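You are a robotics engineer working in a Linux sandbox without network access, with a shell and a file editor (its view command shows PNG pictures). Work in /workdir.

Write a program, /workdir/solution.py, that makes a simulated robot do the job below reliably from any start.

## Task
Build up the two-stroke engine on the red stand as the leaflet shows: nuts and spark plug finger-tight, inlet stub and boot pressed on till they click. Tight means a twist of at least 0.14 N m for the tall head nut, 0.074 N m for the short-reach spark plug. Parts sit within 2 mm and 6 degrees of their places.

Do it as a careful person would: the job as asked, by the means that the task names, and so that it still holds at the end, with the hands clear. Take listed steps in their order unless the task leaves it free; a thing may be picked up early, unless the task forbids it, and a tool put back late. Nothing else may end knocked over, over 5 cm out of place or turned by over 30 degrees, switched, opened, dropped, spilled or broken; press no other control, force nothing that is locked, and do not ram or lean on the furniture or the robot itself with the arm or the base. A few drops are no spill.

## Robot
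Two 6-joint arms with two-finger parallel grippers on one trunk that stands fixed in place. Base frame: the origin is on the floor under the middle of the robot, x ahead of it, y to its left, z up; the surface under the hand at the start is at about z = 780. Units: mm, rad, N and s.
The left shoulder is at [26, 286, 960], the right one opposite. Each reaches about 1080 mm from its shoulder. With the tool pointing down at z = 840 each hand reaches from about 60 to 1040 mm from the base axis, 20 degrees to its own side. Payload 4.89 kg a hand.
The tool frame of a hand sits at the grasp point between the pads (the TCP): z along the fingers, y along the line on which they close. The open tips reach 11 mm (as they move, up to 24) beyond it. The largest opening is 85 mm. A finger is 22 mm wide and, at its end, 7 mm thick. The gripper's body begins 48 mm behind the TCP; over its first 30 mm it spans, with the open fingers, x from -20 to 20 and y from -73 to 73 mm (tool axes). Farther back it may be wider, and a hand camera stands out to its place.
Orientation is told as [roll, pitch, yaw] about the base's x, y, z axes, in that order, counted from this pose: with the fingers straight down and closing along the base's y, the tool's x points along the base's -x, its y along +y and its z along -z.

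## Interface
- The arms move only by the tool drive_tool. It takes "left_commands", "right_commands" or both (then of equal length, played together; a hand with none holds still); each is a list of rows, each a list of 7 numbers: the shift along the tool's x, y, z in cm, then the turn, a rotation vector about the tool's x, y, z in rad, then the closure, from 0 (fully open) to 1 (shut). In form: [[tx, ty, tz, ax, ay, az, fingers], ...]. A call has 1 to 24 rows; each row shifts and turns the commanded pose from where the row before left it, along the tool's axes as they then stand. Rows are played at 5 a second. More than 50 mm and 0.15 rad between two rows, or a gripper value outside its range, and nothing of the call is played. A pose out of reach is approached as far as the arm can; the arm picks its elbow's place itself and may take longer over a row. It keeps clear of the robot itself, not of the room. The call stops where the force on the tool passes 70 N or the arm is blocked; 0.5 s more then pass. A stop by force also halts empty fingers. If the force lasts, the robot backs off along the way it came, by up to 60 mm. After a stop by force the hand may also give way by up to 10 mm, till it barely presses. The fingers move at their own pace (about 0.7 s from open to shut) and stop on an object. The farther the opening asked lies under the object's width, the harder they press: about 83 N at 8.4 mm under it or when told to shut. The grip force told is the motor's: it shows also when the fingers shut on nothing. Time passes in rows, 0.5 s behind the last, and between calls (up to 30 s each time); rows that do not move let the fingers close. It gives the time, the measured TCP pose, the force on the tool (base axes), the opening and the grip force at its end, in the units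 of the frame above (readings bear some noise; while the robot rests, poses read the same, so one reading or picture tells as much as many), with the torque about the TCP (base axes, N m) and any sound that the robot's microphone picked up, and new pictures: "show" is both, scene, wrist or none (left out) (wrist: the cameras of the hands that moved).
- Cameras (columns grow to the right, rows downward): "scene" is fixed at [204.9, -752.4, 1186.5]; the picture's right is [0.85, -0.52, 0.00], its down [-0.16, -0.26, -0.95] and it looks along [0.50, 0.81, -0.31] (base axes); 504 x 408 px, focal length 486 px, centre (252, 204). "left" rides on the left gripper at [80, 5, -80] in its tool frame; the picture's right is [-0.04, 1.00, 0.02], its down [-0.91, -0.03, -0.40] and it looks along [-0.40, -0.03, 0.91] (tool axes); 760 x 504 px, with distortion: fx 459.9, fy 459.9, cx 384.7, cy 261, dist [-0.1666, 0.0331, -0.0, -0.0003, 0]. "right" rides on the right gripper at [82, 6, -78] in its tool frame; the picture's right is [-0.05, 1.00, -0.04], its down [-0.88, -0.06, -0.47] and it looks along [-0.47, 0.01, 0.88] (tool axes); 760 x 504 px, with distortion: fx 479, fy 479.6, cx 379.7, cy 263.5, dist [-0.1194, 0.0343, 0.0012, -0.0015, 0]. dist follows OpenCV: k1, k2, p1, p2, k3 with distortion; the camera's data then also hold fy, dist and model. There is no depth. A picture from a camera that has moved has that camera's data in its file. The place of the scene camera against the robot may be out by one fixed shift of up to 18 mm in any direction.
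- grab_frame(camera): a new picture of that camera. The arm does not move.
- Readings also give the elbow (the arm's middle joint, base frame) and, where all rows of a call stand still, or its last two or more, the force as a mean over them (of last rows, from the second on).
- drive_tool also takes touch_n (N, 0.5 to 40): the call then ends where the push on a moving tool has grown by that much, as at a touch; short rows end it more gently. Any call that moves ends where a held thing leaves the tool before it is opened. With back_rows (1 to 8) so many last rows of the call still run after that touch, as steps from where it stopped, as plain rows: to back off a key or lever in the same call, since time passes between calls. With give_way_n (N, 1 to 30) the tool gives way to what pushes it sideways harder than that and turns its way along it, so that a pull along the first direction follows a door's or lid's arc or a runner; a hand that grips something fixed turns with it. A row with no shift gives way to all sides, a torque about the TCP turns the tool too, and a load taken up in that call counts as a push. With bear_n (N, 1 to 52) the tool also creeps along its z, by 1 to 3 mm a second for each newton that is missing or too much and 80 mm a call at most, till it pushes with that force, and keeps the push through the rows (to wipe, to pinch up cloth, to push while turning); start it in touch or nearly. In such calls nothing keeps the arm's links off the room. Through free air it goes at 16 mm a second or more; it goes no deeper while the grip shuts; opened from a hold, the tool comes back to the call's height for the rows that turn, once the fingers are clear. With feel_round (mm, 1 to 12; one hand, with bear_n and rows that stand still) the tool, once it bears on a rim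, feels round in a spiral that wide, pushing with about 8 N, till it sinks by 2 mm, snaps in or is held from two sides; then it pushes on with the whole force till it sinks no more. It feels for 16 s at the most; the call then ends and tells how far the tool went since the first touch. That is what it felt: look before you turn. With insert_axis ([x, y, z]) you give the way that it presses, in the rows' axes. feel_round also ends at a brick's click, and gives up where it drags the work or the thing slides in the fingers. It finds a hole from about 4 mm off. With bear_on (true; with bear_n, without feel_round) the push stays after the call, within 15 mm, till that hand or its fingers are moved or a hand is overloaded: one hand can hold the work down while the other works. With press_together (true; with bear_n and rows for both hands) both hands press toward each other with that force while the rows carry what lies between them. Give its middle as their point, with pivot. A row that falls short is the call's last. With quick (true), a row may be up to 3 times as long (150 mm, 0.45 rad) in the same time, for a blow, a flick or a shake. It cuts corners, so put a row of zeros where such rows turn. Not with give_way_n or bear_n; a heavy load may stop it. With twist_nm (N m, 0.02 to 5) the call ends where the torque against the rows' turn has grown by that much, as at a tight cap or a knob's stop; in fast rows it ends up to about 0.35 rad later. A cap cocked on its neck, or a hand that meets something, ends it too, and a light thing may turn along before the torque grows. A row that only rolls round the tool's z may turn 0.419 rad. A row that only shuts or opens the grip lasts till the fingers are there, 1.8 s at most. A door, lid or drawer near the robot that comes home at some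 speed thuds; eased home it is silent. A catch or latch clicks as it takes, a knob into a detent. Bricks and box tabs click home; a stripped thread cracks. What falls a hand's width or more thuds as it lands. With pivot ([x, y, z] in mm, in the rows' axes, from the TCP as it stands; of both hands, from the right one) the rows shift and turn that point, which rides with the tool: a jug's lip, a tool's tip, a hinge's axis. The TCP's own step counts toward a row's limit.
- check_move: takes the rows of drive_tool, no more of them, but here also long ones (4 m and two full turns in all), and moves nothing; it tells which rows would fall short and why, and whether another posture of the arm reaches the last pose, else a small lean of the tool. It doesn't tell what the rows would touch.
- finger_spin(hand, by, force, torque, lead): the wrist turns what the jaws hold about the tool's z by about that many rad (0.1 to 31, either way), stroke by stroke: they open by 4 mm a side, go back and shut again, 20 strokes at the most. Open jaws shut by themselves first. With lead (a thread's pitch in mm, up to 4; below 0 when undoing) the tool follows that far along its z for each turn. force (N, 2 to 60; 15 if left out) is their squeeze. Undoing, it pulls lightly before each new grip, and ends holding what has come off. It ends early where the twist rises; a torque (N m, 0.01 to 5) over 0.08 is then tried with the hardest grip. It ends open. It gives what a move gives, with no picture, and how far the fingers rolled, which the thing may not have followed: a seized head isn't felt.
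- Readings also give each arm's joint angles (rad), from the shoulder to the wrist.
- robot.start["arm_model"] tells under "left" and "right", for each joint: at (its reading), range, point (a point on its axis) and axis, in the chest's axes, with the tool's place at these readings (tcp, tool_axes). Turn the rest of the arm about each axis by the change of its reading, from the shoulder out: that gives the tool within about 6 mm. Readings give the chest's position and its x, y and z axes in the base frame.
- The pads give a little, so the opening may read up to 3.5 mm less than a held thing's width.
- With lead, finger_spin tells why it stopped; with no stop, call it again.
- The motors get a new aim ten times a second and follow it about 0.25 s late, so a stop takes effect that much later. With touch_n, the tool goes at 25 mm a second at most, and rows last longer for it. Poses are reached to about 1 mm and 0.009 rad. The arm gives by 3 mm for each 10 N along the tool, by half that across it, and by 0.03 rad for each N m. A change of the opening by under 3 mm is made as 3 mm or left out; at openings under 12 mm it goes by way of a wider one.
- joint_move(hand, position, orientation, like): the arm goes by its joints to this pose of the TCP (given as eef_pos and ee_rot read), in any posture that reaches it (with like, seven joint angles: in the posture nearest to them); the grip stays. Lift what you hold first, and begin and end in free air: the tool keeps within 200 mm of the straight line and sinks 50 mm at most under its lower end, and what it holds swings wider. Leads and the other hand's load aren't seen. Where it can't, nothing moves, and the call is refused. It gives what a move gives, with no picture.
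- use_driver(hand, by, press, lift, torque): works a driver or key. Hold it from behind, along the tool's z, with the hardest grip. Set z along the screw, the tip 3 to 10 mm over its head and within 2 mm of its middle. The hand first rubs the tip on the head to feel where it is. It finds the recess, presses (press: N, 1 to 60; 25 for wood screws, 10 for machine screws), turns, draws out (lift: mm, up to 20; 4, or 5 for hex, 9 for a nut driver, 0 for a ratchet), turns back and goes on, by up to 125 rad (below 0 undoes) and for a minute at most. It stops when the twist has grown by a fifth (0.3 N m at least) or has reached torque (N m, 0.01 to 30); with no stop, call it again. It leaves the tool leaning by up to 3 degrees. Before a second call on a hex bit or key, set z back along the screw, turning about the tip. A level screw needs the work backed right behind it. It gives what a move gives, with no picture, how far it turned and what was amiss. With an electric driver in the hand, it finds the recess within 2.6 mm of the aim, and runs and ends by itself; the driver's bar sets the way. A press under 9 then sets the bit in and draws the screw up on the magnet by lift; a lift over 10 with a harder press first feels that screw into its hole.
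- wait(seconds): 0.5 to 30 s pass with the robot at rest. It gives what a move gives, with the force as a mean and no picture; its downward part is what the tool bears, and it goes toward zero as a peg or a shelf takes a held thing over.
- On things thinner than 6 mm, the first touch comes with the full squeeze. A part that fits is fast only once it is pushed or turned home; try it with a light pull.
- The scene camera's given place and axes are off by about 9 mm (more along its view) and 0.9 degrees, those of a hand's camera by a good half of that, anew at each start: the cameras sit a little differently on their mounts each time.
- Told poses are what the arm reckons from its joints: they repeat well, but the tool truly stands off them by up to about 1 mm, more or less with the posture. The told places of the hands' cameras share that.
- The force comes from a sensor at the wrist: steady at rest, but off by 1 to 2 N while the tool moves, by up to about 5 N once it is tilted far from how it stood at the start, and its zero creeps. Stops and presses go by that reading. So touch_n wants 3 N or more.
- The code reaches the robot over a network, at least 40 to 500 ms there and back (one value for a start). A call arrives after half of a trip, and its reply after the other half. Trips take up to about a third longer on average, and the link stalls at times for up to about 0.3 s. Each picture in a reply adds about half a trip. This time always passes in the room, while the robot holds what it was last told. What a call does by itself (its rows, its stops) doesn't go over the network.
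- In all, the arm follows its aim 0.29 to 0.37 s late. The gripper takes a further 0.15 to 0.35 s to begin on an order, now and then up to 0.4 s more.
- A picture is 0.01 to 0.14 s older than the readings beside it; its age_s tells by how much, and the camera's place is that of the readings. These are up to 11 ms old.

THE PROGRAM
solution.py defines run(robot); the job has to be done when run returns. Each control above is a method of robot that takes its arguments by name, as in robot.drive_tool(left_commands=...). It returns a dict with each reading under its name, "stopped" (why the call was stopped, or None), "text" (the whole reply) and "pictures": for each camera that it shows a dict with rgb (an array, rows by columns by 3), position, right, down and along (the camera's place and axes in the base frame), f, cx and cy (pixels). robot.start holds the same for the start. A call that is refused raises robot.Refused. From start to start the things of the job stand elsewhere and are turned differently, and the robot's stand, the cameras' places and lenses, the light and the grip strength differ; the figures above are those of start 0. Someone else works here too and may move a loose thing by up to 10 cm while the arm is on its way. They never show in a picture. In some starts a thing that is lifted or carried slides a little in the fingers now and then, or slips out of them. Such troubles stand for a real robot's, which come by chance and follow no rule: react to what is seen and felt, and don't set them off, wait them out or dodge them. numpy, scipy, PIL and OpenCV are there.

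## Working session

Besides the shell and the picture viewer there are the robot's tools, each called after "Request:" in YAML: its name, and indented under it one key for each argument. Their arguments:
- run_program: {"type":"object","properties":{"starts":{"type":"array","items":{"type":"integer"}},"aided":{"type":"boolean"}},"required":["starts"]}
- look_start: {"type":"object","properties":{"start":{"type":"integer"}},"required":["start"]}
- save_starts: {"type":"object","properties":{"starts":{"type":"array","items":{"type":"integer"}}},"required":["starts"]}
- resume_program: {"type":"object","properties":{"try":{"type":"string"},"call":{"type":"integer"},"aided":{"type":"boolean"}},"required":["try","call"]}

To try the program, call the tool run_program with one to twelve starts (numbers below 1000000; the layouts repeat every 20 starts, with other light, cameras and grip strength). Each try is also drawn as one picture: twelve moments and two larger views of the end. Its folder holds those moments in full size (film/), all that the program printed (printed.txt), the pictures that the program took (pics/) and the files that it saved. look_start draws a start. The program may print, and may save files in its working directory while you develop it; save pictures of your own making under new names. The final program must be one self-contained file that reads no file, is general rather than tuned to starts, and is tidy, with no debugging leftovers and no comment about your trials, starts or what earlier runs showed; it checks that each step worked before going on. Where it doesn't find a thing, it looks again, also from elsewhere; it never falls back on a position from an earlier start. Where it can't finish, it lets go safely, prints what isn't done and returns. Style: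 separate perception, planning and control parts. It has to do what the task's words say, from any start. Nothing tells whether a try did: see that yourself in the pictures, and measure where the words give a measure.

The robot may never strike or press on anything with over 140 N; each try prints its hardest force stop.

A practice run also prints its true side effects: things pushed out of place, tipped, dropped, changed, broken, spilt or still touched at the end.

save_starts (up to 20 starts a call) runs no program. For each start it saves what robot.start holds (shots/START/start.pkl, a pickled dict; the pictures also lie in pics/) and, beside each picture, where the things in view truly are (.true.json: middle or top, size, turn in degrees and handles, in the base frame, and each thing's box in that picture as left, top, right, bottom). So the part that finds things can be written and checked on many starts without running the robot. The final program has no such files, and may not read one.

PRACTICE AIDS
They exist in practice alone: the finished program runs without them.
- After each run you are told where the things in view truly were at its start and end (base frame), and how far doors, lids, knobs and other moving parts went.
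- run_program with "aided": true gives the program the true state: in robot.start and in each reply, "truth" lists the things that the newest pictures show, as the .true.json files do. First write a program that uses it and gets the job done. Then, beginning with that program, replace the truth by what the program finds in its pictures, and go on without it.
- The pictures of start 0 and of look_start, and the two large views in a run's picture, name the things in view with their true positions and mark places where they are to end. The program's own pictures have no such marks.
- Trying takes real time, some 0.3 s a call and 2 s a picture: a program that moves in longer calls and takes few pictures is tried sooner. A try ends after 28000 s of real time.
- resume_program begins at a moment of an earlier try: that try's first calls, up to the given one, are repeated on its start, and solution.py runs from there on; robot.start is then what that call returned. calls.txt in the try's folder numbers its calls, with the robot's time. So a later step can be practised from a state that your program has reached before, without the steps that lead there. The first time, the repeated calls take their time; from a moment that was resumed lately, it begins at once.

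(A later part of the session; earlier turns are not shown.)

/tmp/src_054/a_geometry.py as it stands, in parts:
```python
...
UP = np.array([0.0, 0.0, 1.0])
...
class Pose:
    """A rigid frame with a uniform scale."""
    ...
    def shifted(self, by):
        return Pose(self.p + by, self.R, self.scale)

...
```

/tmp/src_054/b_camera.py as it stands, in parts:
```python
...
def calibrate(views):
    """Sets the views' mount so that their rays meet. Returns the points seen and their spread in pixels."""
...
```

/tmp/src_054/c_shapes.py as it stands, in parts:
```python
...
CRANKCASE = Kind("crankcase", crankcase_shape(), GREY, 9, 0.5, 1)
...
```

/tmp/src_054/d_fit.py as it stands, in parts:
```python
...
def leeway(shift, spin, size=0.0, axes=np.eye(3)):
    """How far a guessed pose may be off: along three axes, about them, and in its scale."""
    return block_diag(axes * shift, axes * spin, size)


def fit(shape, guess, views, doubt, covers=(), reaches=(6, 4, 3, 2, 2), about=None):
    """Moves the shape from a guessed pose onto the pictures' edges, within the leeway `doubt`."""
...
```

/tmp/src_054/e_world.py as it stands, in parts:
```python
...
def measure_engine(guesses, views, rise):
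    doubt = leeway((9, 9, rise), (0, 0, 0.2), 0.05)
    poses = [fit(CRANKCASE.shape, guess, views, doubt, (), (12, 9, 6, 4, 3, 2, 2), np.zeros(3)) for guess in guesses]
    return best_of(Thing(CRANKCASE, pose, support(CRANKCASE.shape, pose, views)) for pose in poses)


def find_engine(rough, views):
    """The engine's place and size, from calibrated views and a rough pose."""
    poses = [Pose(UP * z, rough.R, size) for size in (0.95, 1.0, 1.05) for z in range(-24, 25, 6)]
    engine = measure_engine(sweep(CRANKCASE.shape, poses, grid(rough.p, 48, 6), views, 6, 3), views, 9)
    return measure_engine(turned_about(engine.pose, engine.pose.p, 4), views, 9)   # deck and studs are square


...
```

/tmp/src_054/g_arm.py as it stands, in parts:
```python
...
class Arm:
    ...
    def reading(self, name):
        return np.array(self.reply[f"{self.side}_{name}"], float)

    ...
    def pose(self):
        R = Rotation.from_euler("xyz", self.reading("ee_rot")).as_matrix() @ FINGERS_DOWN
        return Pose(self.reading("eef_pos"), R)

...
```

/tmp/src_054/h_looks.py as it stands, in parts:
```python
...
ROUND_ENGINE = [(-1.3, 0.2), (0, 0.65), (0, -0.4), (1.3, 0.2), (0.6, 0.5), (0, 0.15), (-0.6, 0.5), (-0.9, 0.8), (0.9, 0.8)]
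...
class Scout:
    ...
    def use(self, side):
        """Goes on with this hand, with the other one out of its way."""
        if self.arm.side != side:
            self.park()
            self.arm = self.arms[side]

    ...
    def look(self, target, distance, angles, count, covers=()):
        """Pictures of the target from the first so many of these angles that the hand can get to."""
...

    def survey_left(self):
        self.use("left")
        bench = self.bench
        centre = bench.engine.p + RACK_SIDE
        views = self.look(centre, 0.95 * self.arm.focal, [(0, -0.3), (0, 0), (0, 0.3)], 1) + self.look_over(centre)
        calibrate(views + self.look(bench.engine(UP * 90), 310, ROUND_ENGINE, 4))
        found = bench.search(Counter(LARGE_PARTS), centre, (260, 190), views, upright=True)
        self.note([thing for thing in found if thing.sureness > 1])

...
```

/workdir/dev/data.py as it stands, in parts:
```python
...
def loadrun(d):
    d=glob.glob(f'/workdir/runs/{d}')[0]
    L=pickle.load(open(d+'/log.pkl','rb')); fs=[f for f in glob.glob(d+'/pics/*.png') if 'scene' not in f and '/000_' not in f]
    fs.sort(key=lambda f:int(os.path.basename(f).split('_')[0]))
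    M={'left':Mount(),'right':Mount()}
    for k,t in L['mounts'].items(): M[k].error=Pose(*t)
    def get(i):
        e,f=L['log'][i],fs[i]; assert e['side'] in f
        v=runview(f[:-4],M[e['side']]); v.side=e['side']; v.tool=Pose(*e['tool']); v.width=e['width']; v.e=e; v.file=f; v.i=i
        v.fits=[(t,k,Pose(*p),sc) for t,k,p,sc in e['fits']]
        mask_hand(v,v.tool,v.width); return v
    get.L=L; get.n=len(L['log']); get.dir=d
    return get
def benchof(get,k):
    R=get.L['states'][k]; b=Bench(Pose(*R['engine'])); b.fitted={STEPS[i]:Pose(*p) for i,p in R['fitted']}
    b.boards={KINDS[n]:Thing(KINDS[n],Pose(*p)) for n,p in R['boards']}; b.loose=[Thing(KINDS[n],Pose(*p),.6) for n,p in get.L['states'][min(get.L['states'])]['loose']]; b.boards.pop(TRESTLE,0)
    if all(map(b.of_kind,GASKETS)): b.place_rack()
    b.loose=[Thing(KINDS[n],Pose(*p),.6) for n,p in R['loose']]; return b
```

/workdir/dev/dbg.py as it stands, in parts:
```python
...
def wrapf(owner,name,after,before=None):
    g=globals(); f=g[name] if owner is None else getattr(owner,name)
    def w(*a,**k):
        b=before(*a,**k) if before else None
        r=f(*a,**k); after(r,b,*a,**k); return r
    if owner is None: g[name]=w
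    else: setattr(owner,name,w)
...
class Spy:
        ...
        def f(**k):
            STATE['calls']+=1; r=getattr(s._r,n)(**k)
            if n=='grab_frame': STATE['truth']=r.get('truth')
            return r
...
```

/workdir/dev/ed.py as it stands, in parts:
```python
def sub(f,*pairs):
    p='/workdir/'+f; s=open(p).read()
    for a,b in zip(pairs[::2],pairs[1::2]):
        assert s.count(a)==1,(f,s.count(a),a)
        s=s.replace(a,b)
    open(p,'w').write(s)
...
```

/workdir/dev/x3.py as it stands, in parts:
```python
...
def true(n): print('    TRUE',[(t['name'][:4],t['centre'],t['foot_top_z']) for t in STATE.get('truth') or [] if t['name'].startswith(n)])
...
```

```bash
cd /workdir; cat src/b_camera.py; cat dev/dbg.py
```

```text
# =====================================================================================
# Perception: cameras
# =====================================================================================

class Mount:
    """How a hand camera truly sits, relative to the place that the robot tells for it."""

    def __init__(self):
        self.error = Pose(np.zeros(3))


class View:
    """One picture with its camera model."""

    def __init__(self, picture, mount):
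        self.rgb = np.ascontiguousarray(picture["rgb"], np.uint8)
        self.mount = mount
        axes = np.array([picture["right"], picture["down"], picture["along"]], float).T
        self.told = Pose(np.array(picture["position"], float), Rotation.from_matrix(axes).as_matrix())
        self.focal = np.array([picture["f"], picture.get("fy", picture["f"])], float)
        self.centre = np.array([picture["cx"], picture["cy"]], float)
        self.dist = np.array(picture.get("dist", np.zeros(5)), float)
        self.free = np.ones(self.rgb.shape[:2], np.uint8)
        self._grains = {}

    @property
    def pose(self):
        return self.told @ self.mount.error

    @cached_property
    def tones(self):
        """Brightness and two colour contrasts, relative to the brightness round about."""
        r, g, b = np.moveaxis(cv2.GaussianBlur(self.rgb.astype(np.float32), (0, 0), 0.7), 2, 0)
        grey = (r + g + b) / 3
        return np.dstack([grey, r - g, (r + g) / 2 - b]) / (cv2.blur(grey, (41, 41)) + 20)[..., None]

    @cached_property
    def edges(self):
        """Thin edges, as the cosine and sine of twice their normal's angle, times how clear they are."""
        dx, dy = (cv2.Sobel(self.tones, cv2.CV_32F, *order, scale=0.125) for order in ((1, 0), (0, 1)))
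        doubled = np.sum((dx + 1j * dy) ** 2, 2)
        power, angle = np.abs(doubled), np.angle(doubled) / 2
        pixels = np.dstack(np.meshgrid(np.arange(dx.shape[1]), np.arange(dx.shape[0])))
        normal = np.dstack([np.cos(angle), np.sin(angle)])
        crest = (power >= sample(power, pixels + normal)) & (power > sample(power, pixels - normal))
        doubled *= crest * self.free / (power + 0.05 ** 2)
        return np.dstack([doubled.real, doubled.imag])

    def grain(self, blur):
        """The edges, smeared over so many pixels."""
        if blur not in self._grains:
            smeared = cv2.GaussianBlur(self.edges, (0, 0), blur) * (2.5 * blur)
            self._grains = {blur: smeared / np.maximum(norm(smeared), 1)[..., None]}
        return self._grains[blur]

    def project(self, points):
        pose = self.pose
        q = (np.asarray(points, float) - pose.p) @ pose.R
        depth = np.maximum(q[..., 2], 1.0)
        x, y = q[..., 0] / depth, q[..., 1] / depth
        k1, k2, p1, p2, k3 = self.dist
        r2 = np.minimum(x * x + y * y, 2.0)
        radial = 1 + r2 * (k1 + r2 * (k2 + r2 * k3))
        u = x * radial + 2 * p1 * x * y + p2 * (r2 + 2 * x * x)
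        v = y * radial + p1 * (r2 + 2 * y * y) + 2 * p2 * x * y
        return np.stack([u, v], -1) * self.focal + self.centre

    def camera_rays(self, pixels):
        seen = (np.asarray(pixels, float).reshape(-1, 1, 2) - self.centre) / self.focal
        flat = cv2.undistortPointsIter(seen, np.eye(3), self.dist, None, None, (cv2.TERM_CRITERIA_COUNT, 30, 0))
        return unit(np.c_[flat[:, 0], np.ones(len(flat))])

    def on_level(self, pixels, z):
        """Where the rays through these pixels meet the level plane at height z."""
        pose = self.pose
        rays = self.camera_rays(pixels) @ pose.R.T
        return pose.p + rays * ((z - pose.p[2]) / rays[:, 2:])

    def sees(self, pixels):
        """Which pixels lie inside the picture and are not covered by the hand."""
        return sample(self.free, pixels, cv2.INTER_NEAREST, cv2.BORDER_CONSTANT) > 0


def sample(image, pixels, how=cv2.INTER_LINEAR, border=cv2.BORDER_REPLICATE):
    count = pixels.size // 2
    padded = np.zeros((count // 256 + 1, 256, 2), np.float32)
    padded.reshape(-1, 2)[:count] = pixels.reshape(-1, 2)
    values = cv2.remap(image, padded, None, how, borderMode=border)
    return values.reshape(-1, *image.shape[2:])[:count].reshape(pixels.shape[:-1] + image.shape[2:])


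def feature_tracks(views):
    """Points seen in several views, as arrays of (track number, view number, ray in the camera)."""
    sift = cv2.SIFT_create(1500, contrastThreshold=0.012)
    rays, descriptors = [], []
    for view in views:
        grey = cv2.cvtColor(view.rgb, cv2.COLOR_RGB2GRAY)
        keys, described = sift.detectAndCompute(grey, cv2.erode(view.free, np.ones((15, 15))))
        small = [i for i, key in enumerate(keys) if key.size < 14]
        rays.append(view.camera_rays(np.array([keys[i].pt for i in small]) - 0.25))
        descriptors.append(described[small])
    first = np.cumsum([0] + [len(r) for r in rays])
    links = []
    for a in range(len(views)):
        for b in range(a):
            matches = cv2.BFMatcher().knnMatch(descriptors[a], descriptors[b], k=2)
            pairs = np.array([(m.queryIdx, m.trainIdx) for m, n in matches if m.distance < 0.75 * n.distance], int)
            pairs = pairs.reshape(-1, 2)
            one, two = views[a].pose, views[b].pose
            across = unit(np.cross(rays[a][pairs[:, 0]] @ one.R.T, rays[b][pairs[:, 1]] @ two.R.T))
            links.append(pairs[np.abs(across @ (one.p - two.p)) < 30] + first[[a, b]])
    links = np.vstack(links)
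    graph = coo_matrix((np.ones(len(links)), links.T), shape=(first[-1], first[-1]))
    track = connected_components(graph, directed=False)[1]
    owner = np.repeat(np.arange(len(views)), np.diff(first))
    counts = np.zeros((track.max() + 1, len(views)), int)
    np.add.at(counts, (track, owner), 1)
    keep = ((counts.max(1) == 1) & (counts.sum(1) > 1))[track]
    return track[keep], owner[keep], np.vstack(rays)[keep]


def triangulate(track, origins, rays):
    across = np.eye(3) - rays[:, :, None] * rays[:, None, :]
    lhs = np.tile(np.eye(3) * 1e-9, (track.max() + 1, 1, 1))
    rhs = np.zeros((track.max() + 1, 3, 1))
    np.add.at(lhs, track, across)
    np.add.at(rhs, track, across @ origins[:, :, None])
    return np.linalg.solve(lhs, rhs)[track, :, 0]


def calibrate(views):
    """Sets the views' mount so that their rays meet. Returns the points seen and their spread in pixels."""
    track, owner, rays = feature_tracks(views)
    places = np.array([view.told.p for view in views])
    axes = np.array([view.told.R for view in views])

    def misses(x, use):
        origins = (places + axes @ x[:3])[owner[use]]
        world = np.einsum("nij,nj->ni", (axes @ turn(x[3:] / 500))[owner[use]], rays[use])
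        points = triangulate(track[use], origins, world)
        return (unit(points - origins) - world) * views[0].focal[0], points

    x = np.zeros(6)
    every = np.ones(len(track), bool)
    for limit, softness in ((25, 2.0), (4, 0.7), (1.8, 0.4)):
        miss, points = misses(x, every)
        wrong = (norm(miss) > limit) | (np.abs(points[:, 2] - 860) > 160)
        use = ~np.isin(track, track[wrong])
        x = least_squares(lambda x: np.r_[misses(x, use)[0].ravel(), x / 50], x, loss="soft_l1", f_scale=softness).x
    views[0].mount.error = Pose(x[:3], turn(x[3:] / 500))
    miss, points = misses(x, use)
    return points, np.median(norm(miss))




# ---- development helpers
import pickle, time
np.set_printoptions(precision=2,suppress=True,linewidth=200)
LOG=[]; STATE={}
def T3(p): return (p.p,p.R,p.scale)
def ps(p): return '%s y%.1f t%.1f'%(p.p,np.degrees(p.yaw),np.degrees(p.tilt))
def wrapf(owner,name,after,before=None):
    g=globals(); f=g[name] if owner is None else getattr(owner,name)
    def w(*a,**k):
        b=before(*a,**k) if before else None
        r=f(*a,**k); after(r,b,*a,**k); return r
    if owner is None: g[name]=w
    else: setattr(owner,name,w)
def mark(views,tag,kind,pose,score=0):
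    for v in views: v.log['fits'].append((tag,kind,T3(pose),score))
def _pic(v,b,a):
    v.log=dict(side=a.side,tool=(a.pose.p,a.pose.R),width=a.width,fits=[],tag='',t=a.reply['time_s'],step=STATE.get('step',-1),truth=STATE.get('truth')); LOG.append(v.log)
wrapf(Arm,'picture',_pic)
def _drive(r,b,a,rows,**k):
    if k or r:
        h=re.search(r'heard:.*',a.reply['text'])
        print('      %.0f %s d%s F%s Tz%.2f w%.1f/%.0f %s %s'%(a.reply['time_s'],','.join('%s%g'%(n[:2],x) for n,x in k.items() if n!='insert_axis'),(a.pose.p-b).round(1),a.reading('force'),a.reading('wrist_torque')[2],a.width,a.squeeze,'STOP' if r and ('changed by' in r or 'grew by' in r) else (r or '').split('): ')[-1][:70],h.group(0) if h else ''))
    elif 'heard:' in a.reply['text']: print('      %.0f'%a.reply['time_s'],re.search(r'heard:.*',a.reply['text']).group(0))
wrapf(Arm,'drive',_drive,lambda a,*x,**k:a.pose.p)
wrapf(Arm,'tighten',lambda r,b,a,*x:print('    tighten',r,a.reply.get('fingers rolled'),a.reply['stopped'] if not r else ''))
wrapf(Arm,'grip_lightly',lambda r,b,a,w,*x:print('    light w %.1f asked %.1f reads %.1f f %.1f'%(w,a.asked_width,a.width,a.squeeze)))
wrapf(Arm,'grip',lambda r,b,a,w:STATE.setdefault('gl',[]).append('%.1f:%.1f'%(w,a.squeeze)) if w>66 and a.squeeze>.5 else 0)
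wrapf(Arm,'grip_lightly',lambda *a:print('    levels',*STATE.pop('gl',[])))
wrapf(None,'calibrate',lambda r,b,V:print('  cal',len(V),len(r[0]),'%.2f'%r[1],V[0].mount.error.p,turn_vector(V[0].mount.error.R)*1000))
wrapf(None,'measure_engine',lambda r,b,g,V,x:print('  engine %.2f'%r.score,ps(r.pose),'s %.4f'%r.pose.scale))
def _search(r,b,s,w,c,re_,V,*x,**k):
    print('  search'+' close'*len(x),'#%d'%(len(LOG)-1),' '.join('%s%.0f'%(t.kind.name[:2],t.sureness*100)+(len(w)==1)*('(%.0f,%.0f,%.0f)'%tuple(t.middle)) for t in r))
    for t in r: mark(V,'search',t.kind.name,t.pose,t.score)
wrapf(Bench,'search',_search)
def _again(r,b,t,v,c): print('    again #%d %.2f'%(len(LOG)-1,r.score),r.middle-t.middle,'%.0f deg'%np.degrees(norm(turn_vector(r.pose.R@t.pose.R.T)))); mark([v],'again',t.kind.name,r.pose,r.score)
wrapf(None,'look_again',_again)
def _fing(r,b,k,h,tool,u,v,*x):
    a=STATE['f'].arm; print('    hand #%d %.2f'%(len(LOG)-1,r.score),r.middle-h(k.middle),np.degrees(turn_vector(r.pose.R@h.R.T)).round(1),'w%.1f/%.0f'%(a.width,a.squeeze)); mark([v],'hand',k.name,tool@r.pose,r.score)
wrapf(None,'in_fingers',_fing)
def _foll(r,b,s,V,about,*x,**k): print('    follow %.2f'%r,s.engine(b.inverse()(about))-about,'%.2f'%np.degrees(s.engine.yaw-b.yaw)); mark(V,'follow','engine',s.engine)
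wrapf(Bench,'follow_engine',_foll,lambda s,*a,**k:s.engine)
def _seat(r,b,s,st,V): print('    seat #%d %.2f'%(len(LOG)-1,r.score),ps(s.seat(st).inverse()@r.pose)); mark(V,'seat',st.kind.name,r.pose,r.score)
wrapf(Bench,'on_seat',_seat)
def _choose(t,b,p):
    if t.thing: g=t.grasp.grip; print('    plan %s %s %.1f/%.1f a%.2f h%g p%g s%g%s open %.1f fall %.1f'%('seat' if t.to_seat else 'DETOUR '+t.thing.kind.name,t.thing.middle.round(),t.cost,t.grasp.cost,g.angle,g.height,g.past,g.aside,' E'*g.endwise,t.grasp.opening-t.grasp.width,t.placing.fall))
wrapf(Planner,'choose',_choose)
wrapf(Fitter,'lower',lambda r,b,f,st,home,m,fall,*x:print('    lower aim',b,'left %.1f meets %.1f fall %.1f'%(r,m,fall)),lambda f,st,home,*x:(f.arm.pose.p-home.p)[:2])
wrapf(None,'exhaust_side',lambda r,b,t,V:print('  exhaust',len(V),'%.0f lead %.0f'%(np.degrees(r[0].yaw),r[1]),[x['yaw'] for x in STATE.get('truth') or [] if x['name'][:4]=='finn']))
def dump(f):
    b=f.bench
    return dict(engine=T3(b.engine),fitted=[(STEPS.index(s),T3(p)) for s,p in b.fitted.items()],boards=[(t.kind.name,T3(t.pose)) for t in b.boards.values()],loose=[(t.kind.name,T3(t.pose)) for t in b.loose],side=f.arm.side,mounts={k:T3(a.mount.error) for k,a in f.arms.items()},call=STATE['calls'],model=STATE['model'])
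def save():
    f=STATE['f']; pickle.dump(dict(log=LOG,states=STATE['states'],mounts={k:T3(a.mount.error) for k,a in f.arms.items()}),open('log.pkl','wb'))
def _carry(f,st):
    STATE['step']=k=STEPS.index(st); STATE['states'][k]=dump(f); save()
    print('STEP',k,st.kind.name,'t %.0f call %d real %.0f'%(f.arm.reply['time_s'],STATE['calls'],time.time()-STATE['t0']))
    if k>=globals().get('STOP_AT',99): raise Unfinished('dev stop')
wrapf(None,'carry_out',lambda *a:0,_carry)
def _tb(f):
    import sys,traceback
    e=sys.exc_info()[1]
    if e and not isinstance(e,(Setback,Unfinished)): print('  Error',traceback.format_exc()); STATE['step']='%s Error %r'%(STATE.get('step'),e)
    if isinstance(e,Unfinished): STATE['why']=str(e)
wrapf(Fitter,'free_hand',lambda *a:0,_tb)
wrapf(Fitter,'__init__',lambda r,b,f,robot:STATE.update(f=f))
class Spy:
    def __init__(s,r): s._r=r; s.start=r.start; s.Refused=r.Refused
    def __getattr__(s,n):
        def f(**k):
            STATE['calls']+=1; r=getattr(s._r,n)(**k)
            if n=='grab_frame': STATE['truth']=r.get('truth')
            return r
        return f
_run=run
def run(robot):
    STATE.update(calls=0,states={},t0=time.time())
    R=globals().get('RESUME')
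    if R:
        K={k.name:k for k in list(globals().values()) if isinstance(k,Kind)}; P=lambda t:Pose(np.array(t[0]),np.array(t[1]),t[2])
        robot.start['arm_model']=R['model']; robot.start['pictures']={s:robot.grab_frame(camera=s)['pictures'][s] for s in ('left','right')}; STATE['calls']=R['call']+2
        def survey(f):
            f.bench=b=Bench(P(R['engine'])); b.fitted={STEPS[i]:P(p) for i,p in R['fitted']}; b.boards={K[n]:Thing(K[n],P(p)) for n,p in R['boards']}; b.loose=[Thing(K[n],P(p),.6) for n,p in R['loose']]; f.arm=f.arms[R['side']]
            for k,a in f.arms.items(): a.mount.error=P(R['mounts'][k])
        Scout.survey=survey
        co=carry_out; globals()['carry_out']=lambda f,st:st in f.bench.fitted or co(f,st)
    STATE['model']=robot.start['arm_model']
    try: _run(Spy(robot))
    except Exception as e:
        import traceback; print(traceback.format_exc()); STATE['step']='%s Error %r'%(STATE.get('step'),e)
    finally: save(); print(' '*2700+'\nEND real %.0f step %s %s'%(time.time()-STATE['t0'],STATE.get('step'),STATE.get('why','')))

wrapf(Scout,'touch_tray',lambda r,*a:print('  cal touch %.2f'%r))
wrapf(Fitter,'make_room',lambda *a:0,lambda f,k:print('  make room'))
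wrapf(Fitter,'slide_tray',lambda *a:print('  slid tray'))
```

Request:
save_starts:
  starts: [319,308,311]

```text
shots/319: start.pkl, pics/000_scene.true.json, pics/000_right.true.json, pics/000_left.true.json
shots/308: start.pkl, pics/000_scene.true.json, pics/000_right.true.json, pics/000_left.true.json
shots/311: start.pkl, pics/000_scene.true.json, pics/000_right.true.json, pics/000_left.true.json
```

```bash
cd /workdir; for s in 319 308 311; do echo == $s; python3 - <<EOF
import json
for t in json.load(open('shots/$s/pics/000_scene.true.json')) if isinstance(json.load(open('shots/$s/pics/000_scene.true.json')),list) else json.load(open('shots/$s/pics/000_scene.true.json')).get('things',[]):
    print({k:v for k,v in t.items() if k!='box'})
EOF
grep -E "^  engine|cal " runs/054_start$s/printed.txt; done | cut -c1-200
```

```text
== 319
{'name': 'reed valve block', 'centre': [720.0, -310.0, 814.0], 'size': [39.0, 45.0, 39.0], 'yaw': 9.0, 'tilt': 4, 'foot_top_z': [793.0, 835.0]}
{'name': 'green base gasket', 'centre': [481.0, 125.0, 807.0], 'size': [74.0, 74.0, 1.0], 'yaw': -74.0, 'tilt': 0, 'foot_top_z': [806.0, 808.0]}
{'name': 'finned cylinder barrel', 'centre': [586.0, 135.0, 832.0], 'size': [82.0, 95.0, 77.0], 'yaw': 45.0, 'tilt': 0, 'foot_top_z': [793.0, 870.0]}
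{'name': 'copper head gasket', 'centre': [449.0, 242.0, 807.0], 'size': [74.0, 74.0, 1.0], 'yaw': 97.0, 'tilt': 0, 'foot_top_z': [806.0, 807.0]}
{'name': 'cylinder head', 'centre': [585.0, 286.0, 814.0], 'size': [82.0, 82.0, 23.0], 'yaw': 118.0, 'tilt': 0, 'foot_top_z': [803.0, 826.0]}
{'name': 'hollow dowel', 'centre': [770.0, -361.0, 800.0], 'size': [10.0, 10.0, 14.0], 'yaw': 105.0, 'tilt': 0, 'foot_top_z': [793.0, 807.0]}
{'name': 'head washer', 'centre': [545.0, -287.0, 803.0], 'size': [15.0, 15.0, 2.0], 'yaw': -88.0, 'tilt': 0, 'foot_top_z': [802.0, 804.0]}
{'name': 'hollow dowel', 'centre': [633.0, -369.0, 800.0], 'size': [10.0, 10.0, 14.0], 'yaw': 46.0, 'tilt': 0, 'foot_top_z': [793.0, 807.0]}
{'name': 'head washer', 'centre': [552.0, -329.0, 803.0], 'size': [15.0, 15.0, 2.0], 'yaw': 105.0, 'tilt': 0, 'foot_top_z': [802.0, 804.0]}
{'name': 'head washer', 'centre': [558.0, -372.0, 803.0], 'size': [15.0, 15.0, 2.0], 'yaw': -88.0, 'tilt': 0, 'foot_top_z': [802.0, 804.0]}
{'name': 'head washer', 'centre': [565.0, -414.0, 803.0], 'size': [15.0, 15.0, 2.0], 'yaw': 110.0, 'tilt': 0, 'foot_top_z': [802.0, 804.0]}
{'name': 'rubber inlet stub', 'centre': [672.0, -316.0, 809.0], 'size': [30.0, 30.0, 31.0], 'yaw': -71.0, 'tilt': 0, 'foot_top_z': [793.0, 825.0]}
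{'name': 'tall head nut', 'centre': [641.0, -405.0, 800.0], 'size': [14.0, 14.0, 20.0], 'yaw': -111.0, 'tilt': 90, 'foot_top_z': [793.0, 807.0]}
{'name': 'tall head nut', 'centre': [783.0, -437.0, 800.0], 'size': [14.0, 14.0, 20.0], 'yaw': 175.0, 'tilt': 90, 'foot_top_z': [793.0, 807.0]}
{'name': 'tall head nut', 'centre': [548.0, -440.0, 800.0], 'size': [14.0, 14.0, 20.0], 'yaw': -67.0, 'tilt': 90, 'foot_top_z': [793.0, 807.0]}
{'name': 'tall head nut', 'centre': [535.0, -266.0, 800.0], 'size': [14.0, 14.0, 20.0], 'yaw': -153.0, 'tilt': 90, 'foot_top_z': [793.0, 807.0]}
  engine 0.72 [686.73 -76.44 780.  ] y-33.8 t0.0 s 0.9643
  cal 6 1204 0.14 [-1.77 -2.41 -9.44] [-3.09  4.94 -1.47]
  engine 0.77 [683.99 -77.22 783.28] y-33.6 t0.0 s 0.9731
  engine 0.77 [683.99 -77.22 783.28] y-33.6 t0.0 s 0.9731
  cal 11 1847 0.19 [-1.27 -2.49 -8.74] [-3.21  3.66 -0.7 ]
  engine 0.77 [683.93 -77.14 783.48] y-33.6 t0.0 s 0.9711
  engine 0.77 [683.93 -77.14 783.48] y-33.6 t0.0 s 0.9711
  cal touch 0.07
  cal 9 3067 0.17 [-1.43 -1.38 -7.01] [-8.57  7.88  1.77]
== 308
{'name': 'reed valve block', 'centre': [618.0, -159.0, 803.0], 'size': [43.0, 49.0, 43.0], 'yaw': -12.0, 'tilt': 0, 'foot_top_z': [782.0, 824.0]}
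{'name': 'green base gasket', 'centre': [448.0, 185.0, 797.0], 'size': [81.0, 81.0, 1.0], 'yaw': -79.0, 'tilt': 0, 'foot_top_z': [797.0, 798.0]}
{'name': 'finned cylinder barrel', 'centre': [639.0, 250.0, 824.0], 'size': [90.0, 103.0, 84.0], 'yaw': 106.0, 'tilt': 0, 'foot_top_z': [782.0, 866.0]}
{'name': 'copper head gasket', 'centre': [424.0, 314.0, 797.0], 'size': [81.0, 81.0, 1.0], 'yaw': -88.0, 'tilt': 0, 'foot_top_z': [797.0, 798.0]}
{'name': 'cylinder head', 'centre': [552.0, 342.0, 805.0], 'size': [90.0, 90.0, 26.0], 'yaw': 170.0, 'tilt': 0, 'foot_top_z': [792.0, 818.0]}
{'name': 'hollow dowel', 'centre': [534.0, -162.0, 789.0], 'size': [11.0, 11.0, 15.0], 'yaw': 67.0, 'tilt': 0, 'foot_top_z': [782.0, 797.0]}
{'name': 'head washer', 'centre': [495.0, -204.0, 792.0], 'size': [16.0, 16.0, 2.0], 'yaw': -69.0, 'tilt': 0, 'foot_top_z': [791.0, 793.0]}
{'name': 'hollow dowel', 'centre': [571.0, -209.0, 789.0], 'size': [11.0, 11.0, 15.0], 'yaw': -52.0, 'tilt': 0, 'foot_top_z': [782.0, 797.0]}
{'name': 'head washer', 'centre': [506.0, -250.0, 792.0], 'size': [16.0, 16.0, 2.0], 'yaw': 112.0, 'tilt': 0, 'foot_top_z': [791.0, 793.0]}
{'name': 'head washer', 'centre': [517.0, -295.0, 792.0], 'size': [16.0, 16.0, 2.0], 'yaw': 97.0, 'tilt': 0, 'foot_top_z': [791.0, 793.0]}
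{'name': 'head washer', 'centre': [529.0, -342.0, 792.0], 'size': [16.0, 16.0, 2.0], 'yaw': -52.0, 'tilt': 0, 'foot_top_z': [791.0, 793.0]}
{'name': 'rubber inlet stub', 'centre': [759.0, -328.0, 799.0], 'size': [33.0, 33.0, 34.0], 'yaw': -152.0, 'tilt': 0, 'foot_top_z': [782.0, 816.0]}
{'name': 'tall head nut', 'centre': [565.0, -376.0, 789.0], 'size': [15.0, 15.0, 21.0], 'yaw': 33.0, 'tilt': 90, 'foot_top_z': [782.0, 797.0]}
{'name': 'tall head nut', 'centre': [692.0, -348.0, 789.0], 'size': [15.0, 15.0, 21.0], 'yaw': 7.0, 'tilt': 90, 'foot_top_z': [782.0, 797.0]}
{'name': 'tall head nut', 'centre': [601.0, -268.0, 789.0], 'size': [15.0, 15.0, 21.0], 'yaw': -169.0, 'tilt': 90, 'foot_top_z': [782.0, 797.0]}
{'name': 'tall head nut', 'centre': [748.0, -252.0, 789.0], 'size': [15.0, 15.0, 21.0], 'yaw': -59.0, 'tilt': 90, 'foot_top_z': [782.0, 797.0]}
  engine 0.71 [597.79   6.54 780.  ] y-78.8 t0.0 s 1.0320
  cal 6 1315 0.19 [ 3.96 -0.59 -7.24] [-5.31 -5.21  8.62]
  engine 0.75 [602.04   9.05 771.62] y-79.3 t0.0 s 1.0642
  engine 0.75 [602.04   9.06 771.61] y-79.3 t0.0 s 1.0643
  cal 11 1959 0.22 [ 3.84 -0.71 -8.03] [-5.55 -5.46  9.17]
  engine 0.75 [602.21   8.93 771.19] y-79.3 t0.0 s 1.0670
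  engine 0.75 [602.21   8.93 771.19] y-79.3 t0.0 s 1.0670
  cal touch 1.01
  cal 9 2446 0.20 [3.73 4.71 6.52] [-4.79  1.64  2.01]
== 311
{'name': 'reed valve block', 'centre': [695.0, -166.0, 803.0], 'size': [38.0, 44.0, 38.0], 'yaw': 20.0, 'tilt': 72, 'foot_top_z': [776.0, 830.0]}
{'name': 'green base gasket', 'centre': [498.0, 129.0, 808.0], 'size': [73.0, 73.0, 1.0], 'yaw': -81.0, 'tilt': 0, 'foot_top_z': [807.0, 809.0]}
{'name': 'finned cylinder barrel', 'centre': [639.0, 152.0, 831.0], 'size': [81.0, 93.0, 76.0], 'yaw': -81.0, 'tilt': 0, 'foot_top_z': [793.0, 869.0]}
{'name': 'copper head gasket', 'centre': [477.0, 258.0, 808.0], 'size': [73.0, 73.0, 1.0], 'yaw': 113.0, 'tilt': 0, 'foot_top_z': [807.0, 808.0]}
{'name': 'cylinder head', 'centre': [614.0, 269.0, 815.0], 'size': [81.0, 81.0, 23.0], 'yaw': -37.0, 'tilt': 0, 'foot_top_z': [803.0, 826.0]}
{'name': 'hollow dowel', 'centre': [792.0, -423.0, 791.0], 'size': [10.0, 10.0, 13.0], 'yaw': -108.0, 'tilt': 0, 'foot_top_z': [784.0, 797.0]}
{'name': 'head washer', 'centre': [529.0, -258.0, 802.0], 'size': [14.0, 14.0, 2.0], 'yaw': 107.0, 'tilt': 0, 'foot_top_z': [801.0, 803.0]}
{'name': 'hollow dowel', 'centre': [652.0, -293.0, 799.0], 'size': [10.0, 10.0, 13.0], 'yaw': 19.0, 'tilt': 0, 'foot_top_z': [792.0, 806.0]}
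{'name': 'head washer', 'centre': [534.0, -300.0, 802.0], 'size': [14.0, 14.0, 2.0], 'yaw': -82.0, 'tilt': 0, 'foot_top_z': [801.0, 803.0]}
{'name': 'head washer', 'centre': [540.0, -342.0, 802.0], 'size': [14.0, 14.0, 2.0], 'yaw': -104.0, 'tilt': 0, 'foot_top_z': [801.0, 803.0]}
{'name': 'head washer', 'centre': [546.0, -384.0, 802.0], 'size': [14.0, 14.0, 2.0], 'yaw': 91.0, 'tilt': 0, 'foot_top_z': [801.0, 803.0]}
{'name': 'rubber inlet stub', 'centre': [755.0, -330.0, 808.0], 'size': [30.0, 30.0, 31.0], 'yaw': -128.0, 'tilt': 0, 'foot_top_z': [792.0, 823.0]}
{'name': 'tall head nut', 'centre': [661.0, -268.0, 799.0], 'size': [13.0, 13.0, 19.0], 'yaw': -116.0, 'tilt': 93, 'foot_top_z': [789.0, 808.0]}
{'name': 'tall head nut', 'centre': [537.0, -368.0, 799.0], 'size': [13.0, 13.0, 19.0], 'yaw': -88.0, 'tilt': 93, 'foot_top_z': [789.0, 808.0]}
{'name': 'tall head nut', 'centre': [605.0, -434.0, 799.0], 'size': [13.0, 13.0, 19.0], 'yaw': -35.0, 'tilt': 93, 'foot_top_z': [789.0, 808.0]}
{'name': 'tall head nut', 'centre': [582.0, -400.0, 799.0], 'size': [13.0, 13.0, 19.0], 'yaw': 168.0, 'tilt': 93, 'foot_top_z': [789.0, 808.0]}
  engine 0.74 [624.7 -51.1 780. ] y-68.1 t0.0 s 0.9757
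  cal 6 1273 0.16 [ 1.18 -1.57  6.11] [-6.76  2.41 -1.03]
  engine 0.77 [625.03 -48.13 784.12] y-67.8 t0.0 s 0.9581
  engine 0.77 [625.03 -48.13 784.12] y-67.8 t0.0 s 0.9581
  cal 11 2066 0.20 [ 1.13 -1.86  6.41] [-7.15  2.05 -0.7 ]
  engine 0.77 [625.11 -48.23 783.91] y-67.8 t0.0 s 0.9577
  engine 0.77 [625.11 -48.23 783.9 ] y-67.8 t0.0 s 0.9577
  cal touch 0.08
  cal 9 1492 0.17 [ 0.49  5.74 -5.38] [-12.9    0.92  -2.84]
```

```bash
cd /workdir/dev; cat > t70.py <<'EOF'
from data import *
for d in sorted(glob.glob('/workdir/runs/054_*'))+sorted(glob.glob('/workdir/runs/040_*')):
    get=loadrun(os.path.basename(d)); L=get.L
    if 0 not in L['states']: continue
    b=benchof(get,0)
    idx=[i for i,e in enumerate(L['log']) if e['side']=='left' and e['step']==-1][5:9]
    V=[get(i) for i in idx]
    seen=measure_engine([b.engine],V,9)
    fixed=fit(CRANKCASE.shape,b.engine,V,leeway((9,9,9),(0,0,.2)),(),(9,6,4,3,2,2),UP*80)
    seats={}
    s=None
    for l in open(d+'/printed.txt'):
        if l.startswith('STEP'): s=int(l.split()[1])
        m=re.match(r'    seat #\d+ [\d.]+ \[(.*)\]',l)
        if m: seats[s]=float(m.group(1).split()[2])
    print(os.path.basename(d),'%.2f'%seen.score,seen.pose(UP*80)-b.engine(UP*80),'%.3f %.3f'%(seen.pose.scale,b.engine.scale),'fixed',fixed(UP*80)-b.engine(UP*80),[round(seats.get(k,99),1) for k in (4,5,6,7)],flush=True)
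EOF
python3 t70.py; sed -n 1,140p ../src/g_arm.py
```

```text
054_start301 0.76 [ 0.07  0.24 -0.14] 0.942 0.942 fixed [ 0.07  0.24 -0.16] [0.1, 0.3, -0.5, -1.4]
054_start302 0.69 [ 1.12 -0.84 -0.22] 1.072 1.068 fixed [ 1.12 -0.85 -0.02] [0.2, 0.8, 0.2, 0.0]
054_start305 0.80 [-0.69 -0.16 -0.39] 0.938 0.938 fixed [-0.68 -0.16 -0.4 ] [-0.4, 0.1, -0.5, -0.4]
054_start306 0.78 [ 0.05 -0.32 -0.01] 0.942 0.940 fixed [ 0.07 -0.32  0.04] [0.3, 1.1, 0.5, 0.4]
054_start307 0.74 [-0.   -0.05 -0.38] 0.978 0.978 fixed [ 0.   -0.04 -0.39] [-0.5, -0.1, -0.9, -0.4]
054_start308 0.73 [-0.01  0.34 -1.19] 1.062 1.067 fixed [ 0.05  0.35 -1.47] [-1.3, -1.1, -2.0, -2.1]
054_start309 0.78 [ 0.51 -0.66 -0.35] 0.975 0.976 fixed [ 0.52 -0.64 -0.4 ] [-0.3, 0.1, -0.4, -0.2]
054_start311 0.69 [-0.07  0.29 -0.36] 0.959 0.958 fixed [-0.11  0.28 -0.36] [-0.5, 0.1, -0.9, -0.4]
054_start313 0.80 [ 0.16 -0.53  0.19] 0.925 0.927 fixed [ 0.16 -0.51  0.13] [0.3, 0.6, 0.1, 0.4]
054_start315 0.76 [ 0.1   0.8  -0.79] 0.985 0.986 fixed [ 0.11  0.8  -0.83] [-0.8, -0.3, -0.8, -1.1]
054_start318 0.75 [0.12 0.25 0.93] 1.006 1.005 fixed [0.12 0.25 0.93] [0.7, 1.3, 0.1, 0.7]
054_start319 0.71 [0.25 0.27 2.67] 0.974 0.971 fixed [0.24 0.28 2.7 ] [3.3, 3.7, 99, 99]
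040_start260 0.74 [ 0.15 -0.07  0.59] 0.944 0.945 fixed [ 0.15 -0.07  0.58] [0.1, 1.0, -0.0, 0.6]
040_start263 0.70 [-0.65  0.48 -0.75] 0.942 0.941 fixed [-0.65  0.46 -0.77] [-1.1, -0.1, -1.2, -0.7]
040_start264 0.76 [ 0.32 -0.51 -1.14] 1.040 1.042 fixed [ 0.33 -0.49 -1.21] [-1.5, -1.4, -2.1, -1.3]
040_start267 0.75 [ 1.11 -0.93  1.65] 0.980 0.977 fixed [ 1.12 -0.95  1.67] [1.7, 2.5, 2.0, 2.4]
040_start269 0.77 [-0.22 -0.27 -0.02] 0.975 0.975 fixed [-0.22 -0.27 -0.03] [0.2, 0.4, 0.1, -0.4]
040_start270 0.75 [-0.37  0.31  0.35] 1.054 1.054 fixed [-0.36  0.31  0.33] [0.4, 0.6, -0.0, -0.1]
040_start271 0.74 [ 0.47 -0.01  0.26] 0.960 0.959 fixed [ 0.47 -0.01  0.28] [0.5, 0.7, 0.4, 0.2]
040_start272 0.74 [ 0.24 -0.9  -1.11] 0.945 0.943 fixed [ 0.22 -0.88 -1.09] [-0.6, -0.5, -0.9, -0.4]
040_start274 0.80 [0.49 1.26 0.33] 0.959 0.959 fixed [0.49 1.27 0.3 ] [0.9, 0.8, -0.1, -0.1]
040_start276 0.80 [ 0.25 -0.41  0.13] 1.019 1.020 fixed [ 0.26 -0.39  0.09] [0.0, 0.2, -0.1, 0.3]
040_start277 0.75 [ 0.74  0.02 -0.06] 1.021 1.018 fixed [ 0.69  0.03 -0.  ] [0.3, 0.6, 0.5, 0.8]
040_start278 0.78 [0.01 0.2  0.31] 1.003 1.005 fixed [0.01 0.19 0.23] [0.4, 0.4, -0.0, 0.9]
# =====================================================================================
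# Control: one arm
# =====================================================================================

class Setback(Exception):
    """Something did not go as planned; it may be tried again."""


class Arm:
    def __init__(self, robot, side):
        self.robot, self.side = robot, side
        self.mount = Mount()
        self.linkage = Linkage(robot.start["arm_model"][side], robot.start["chest position"])
        self.reply = robot.start
        self.asked_width = min(self.width, OPEN)
        self.clicked = False        # whether a click has been heard
        self.emptied = False        # whether a held thing has left the fingers
        view = View(robot.start["pictures"][side], self.mount)
        self.camera, self.focal = self.pose.inverse() @ view.pose, view.focal[0]

    def reading(self, name):
        return np.array(self.reply[f"{self.side}_{name}"], float)

    @property
    def pose(self):
        R = Rotation.from_euler("xyz", self.reading("ee_rot")).as_matrix() @ FINGERS_DOWN
        return Pose(self.reading("eef_pos"), R)

    @property
    def width(self):
        return float(self.reading("width"))

    @property
    def squeeze(self):
        return float(self.reading("finger_force"))

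    @property
    def closure(self):
        return 1 - self.asked_width / OPEN

    def rows(self, start, goal, step=45.0, angle=0.14):
        """Rows that carry the tool along a straight line."""
        spin, shift = turn_vector(start.R.T @ goal.R), goal.p - start.p
        count = int(np.ceil(max(norm(shift) / step, norm(spin) / angle, 1)))
        return [[*((start.R @ turn(spin * k / count)).T @ shift / count / 10), *(spin / count), self.closure]
                for k in range(count)]

    def steps(self, shifts):
        """Rows that shift the tool by so much each, in the base's axes."""
        return [[*(shift @ self.pose.R / 10), 0, 0, 0, self.closure] for shift in shifts]

    def still(self, count):
        return self.steps(np.zeros((count, 3)))

    def drive(self, rows, **options):
        """Plays the rows. Returns why they were stopped, or None."""
        for first in range(0, len(rows), 24):
            commands = np.array(rows[first:first + 24], float).tolist()
            self.reply = self.robot.drive_tool(**{f"{self.side}_commands": commands}, **options)
            self.clicked |= bool(re.search(r"heard:.*(snap|click)", self.reply["text"]))
            stopped = self.reply["stopped"]
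            if stopped and "left the tool" in stopped:
                self.reply = self.robot.wait(seconds=1.5)   # rubber that gives in the grip only seems to have left
                self.emptied |= self.squeeze < 6
            if stopped:
                return stopped

    def move(self, goal, step=45.0, **options):
        return self.drive(self.rows(self.pose, goal, step), **options)

    def rise(self, by, step=25.0, **options):
        return self.move(self.pose.shifted(UP * by), step, **options)

    def settle(self, goal):
        """Goes to a pose close by, as exactly as the arm can."""
        for _ in range(4):
            self.move(goal, 15.0)
            miss = goal.p - self.pose.p
            if norm(miss[:2]) < 0.35 and abs(miss[2]) < 1:
                return
        if norm(miss) > 2.5:
            raise Setback("the hand does not get to its place")

    def swing(self, goals, step=45.0):
        """Moves through free air, turning the hand the way that its last joint allows. Returns why it was stopped."""
        rows, at = [], self.pose
        for goal in goals:
            if norm(goal.p - at.p) + 100 * norm(turn_vector(goal.R.T @ at.R)) > 1 or goal is goals[-1]:
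                for pose in self.linkage.between(at, goal, step):
                    rows += self.rows(at, pose, 49.0, 0.148)
                    at = pose
                rows += self.still(1)
        return self.drive(rows)

    def jiggle(self, radius):
        """Circles twice on the level."""
        ring = [turn_z(angle)[:, 0] * radius for angle in np.arange(16) * np.pi / 4]
        self.drive(self.steps(np.diff(ring, axis=0, prepend=0, append=0)))

    def press(self, force, shifts=(), **options):
        """Bears straight down with this force, and keeps it up through these steps."""
        self.drive(self.still(5) + self.steps(shifts), bear_n=force, insert_axis=(-UP @ self.pose.R).tolist(), **options)

    def ease(self):
        """Takes most of a downward push off the tool, without lifting it."""
        push = self.reading("force")[2]
        if push > 9:
            self.rise(0.2 * push)

    def roll(self, angle, lead=0.0, step=0.41, **options):
        """Turns about the tool's own axis, advancing by `lead` for each turn."""
        count = int(np.ceil(abs(angle) / step + 1e-6))
        row = [0, 0, lead * angle / (2 * np.pi) / count / 10, 0, 0, angle / count, self.closure]
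        return self.drive([row] * count, **options)

    def grip(self, width):
        self.asked_width = float(np.clip(width, 0, OPEN))
        self.drive(self.still(1))

    def grip_lightly(self, width, least, most):
        """Closes on a thing a little further each time, till the pads bear on it with about so many newtons."""
        asked, limit = width + 0.6, 1.3 * most
        for _ in range(40):
            self.grip(asked)
            if least < self.squeeze < most:
                return
            if self.squeeze > least:    # the fingers move in steps, which may be too coarse for so narrow a range
                asked, least, most = asked + 0.25, max(0.75, 0.87 * least), min(limit, 1.1 * most)
            else:
                asked -= 0.2
            if asked < width - 3:
                break
            self.grip(asked + 5)
        raise Setback("the fingers get no light hold")

    def tighten(self, pitch, torque):
        """Turns what is between the fingers till it resists with this torque. Returns whether it did."""
        self.reply = self.robot.finger_spin(hand=self.side, by=4.0, force=25, torque=torque, lead=pitch)
        self.asked_width = min(self.width, OPEN)
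        return "torque asked" in (self.reply["stopped"] or "")
```

```bash
cd /workdir; grep -n "told\|eef_pos\|\.mount" src/*.py dev/dbg.py dev/x3.py dev/t54.py | cut -c1-170; grep -n "def leeway" -A8 src/d_fit.py; grep -n "^def fit" -A6 src/d_fit.py
```

```text
src/a_geometry.py:4:Lengths are in mm and angles in rad, in the robot's base frame unless told otherwise.
src/b_camera.py:17:        self.mount = mount
src/b_camera.py:19:        self.told = Pose(np.array(picture["position"], float), Rotation.from_matrix(axes).as_matrix())
src/b_camera.py:28:        return self.told @ self.mount.error
src/b_camera.py:134:    places = np.array([view.told.p for view in views])
src/b_camera.py:135:    axes = np.array([view.told.R for view in views])
src/b_camera.py:150:    views[0].mount.error = Pose(x[:3], turn(x[3:] / 500))
src/f_steps.py:39:    """A way to hold a part, told by a spot on its axis (or in its wall) that comes between the pads."""
src/g_arm.py:12:        self.mount = Mount()
src/g_arm.py:18:        view = View(robot.start["pictures"][side], self.mount)
src/g_arm.py:27:        return Pose(self.reading("eef_pos"), R)
src/g_arm.py:143:        view = View(self.robot.grab_frame(camera=self.side)["pictures"][self.side], self.mount)
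src/h_looks.py:125:            arm.mount.error = arm.mount.error.shifted(-UP * error @ arm.camera.R)
dev/dbg.py:31:wrapf(None,'calibrate',lambda r,b,V:print('  cal',len(V),len(r[0]),'%.2f'%r[1],V[0].mount.error.p,turn_vector(V[0].mount.error.R)*1000))
dev/dbg.py:53:    return dict(engine=T3(b.engine),fitted=[(STEPS.index(s),T3(p)) for s,p in b.fitted.items()],boards=[(t.kind.name,T3(t.pose)) for t in b.boards.values()]
dev/dbg.py:55:    f=STATE['f']; pickle.dump(dict(log=LOG,states=STATE['states'],mounts={k:T3(a.mount.error) for k,a in f.arms.items()}),open('log.pkl','wb'))
dev/dbg.py:85:            for k,a in f.arms.items(): a.mount.error=P(R['mounts'][k])
dev/x3.py:33:    rng=np.random.default_rng(int(sum(robot.start["left_eef_pos"])*10))
dev/t54.py:22:z=b.engine.p[2]; e=f.arm.mount=Mount(); f.touch_tray=lambda t,o=f.touch_tray:o(t)+9.5; f.feel_height(); print(b.engine.p[2]-z,f.arm.pose.R@f.arm.camera.R@e.
78:def leeway(shift, spin, size=0.0, axes=np.eye(3)):
79-    """How far a guessed pose may be off: along three axes, about them, and in its scale."""
80-    return block_diag(axes * shift, axes * spin, size)
81-
82-
83-def fit(shape, guess, views, doubt, covers=(), reaches=(6, 4, 3, 2, 2), about=None):
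84-    """Moves the shape from a guessed pose onto the pictures' edges, within the leeway `doubt`."""
85-    about = shape.edges[:, 0].mean(0) if about is None else about
86-    x = np.zeros(7)
83:def fit(shape, guess, views, doubt, covers=(), reaches=(6, 4, 3, 2, 2), about=None):
84-    """Moves the shape from a guessed pose onto the pictures' edges, within the leeway `doubt`."""
85-    about = shape.edges[:, 0].mean(0) if about is None else about
86-    x = np.zeros(7)
87-    for reach in reaches:
88-        pose = nudged(guess, doubt @ x, about)
89-        slopes, offsets, weights = [np.zeros((1, 7))], [[0.0]], [[0.0]]
```

```bash
cd /workdir; cat > /tmp/e1.py <<'EOF'
import sys; sys.path.insert(0,'dev')
from ed import *
sub('src/b_camera.py','''        self.error = Pose(np.zeros(3))
''','''        self.error = Pose(np.zeros(3))
        self.rise = 0.0         # what has to be added to all heights that this hand's arm tells
''','''        return self.told @ self.mount.error
''','''        return (self.told @ self.mount.error).shifted(UP * self.mount.rise)
''')
sub('src/g_arm.py','''        return Pose(self.reading("eef_pos"), R)''','''        return Pose(self.reading("eef_pos") + UP * self.mount.rise, R)''')
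sub('src/h_looks.py','''    def survey_left(self):
        self.use("left")
        bench = self.bench
''','''    def survey_left(self):
        """Brings the left hand's heights into line with the right one's, and finds the large parts."""
        self.use("left")
        bench, deck = self.bench, UP * 90
''','''        calibrate(views + self.look(bench.engine(UP * 90), 310, ROUND_ENGINE, 4))
''','''        engine_views = self.look(bench.engine(deck), 310, ROUND_ENGINE, 4)
        calibrate(views + engine_views)
        engine = engine_views and find_engine(bench.engine, engine_views)
        if engine and engine.sureness > 0.9:
            self.arm.mount.rise = np.clip((bench.engine(deck) - engine.pose(deck))[2], -4, 4)
''')
sub('dev/dbg.py',"wrapf(Scout,'touch_tray',","wrapf(Scout,'survey_left',lambda r,b,s:print('  cal rise %.2f'%s.arm.mount.rise))\nwrapf(Scout,'touch_tray',",
"call=STATE['calls'],model=","rise=f.arms['left'].mount.rise,call=STATE['calls'],model=",
"states=STATE['states'],mounts=","states=STATE['states'],rise=f.arms['left'].mount.rise,mounts=",
"a.mount.error=P(R['mounts'][k])\n","a.mount.error=P(R['mounts'][k])\n            f.arms['left'].mount.rise=R.get('rise',0.)\n")
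sub('dev/data.py',"    for k,t in L['mounts'].items(): M[k].error=Pose(*t)\n","    for k,t in L['mounts'].items(): M[k].error=Pose(*t)\n    M['left'].rise=L.get('rise',0.)\n")
EOF
python3 /tmp/e1.py; grep -n "class Thing" -A22 src/*.py | cut -d- -f3- | cut -c1-140; grep -n "def shifted" -A3 src/a_geometry.py
```

```text
src/c_shapes.py:279:class Thing:
    kind: Kind
    pose: Pose
    score: float = 0.0          # how well the pictures bear it out

    @property
    def middle(self):
        return self.pose(self.kind.middle)

    @property
    def skin(self):
        return self.pose(self.kind.shape.skin)

    @property
    def sureness(self):
        return self.score / self.kind.sure


OPEN = 85.0


def tip_reach(width):
    """How far the fingertips stand out beyond the TCP at this opening."""
99:    def shifted(self, by):
100-        return Pose(self.p + by, self.R, self.scale)
101-
102-    @property
```

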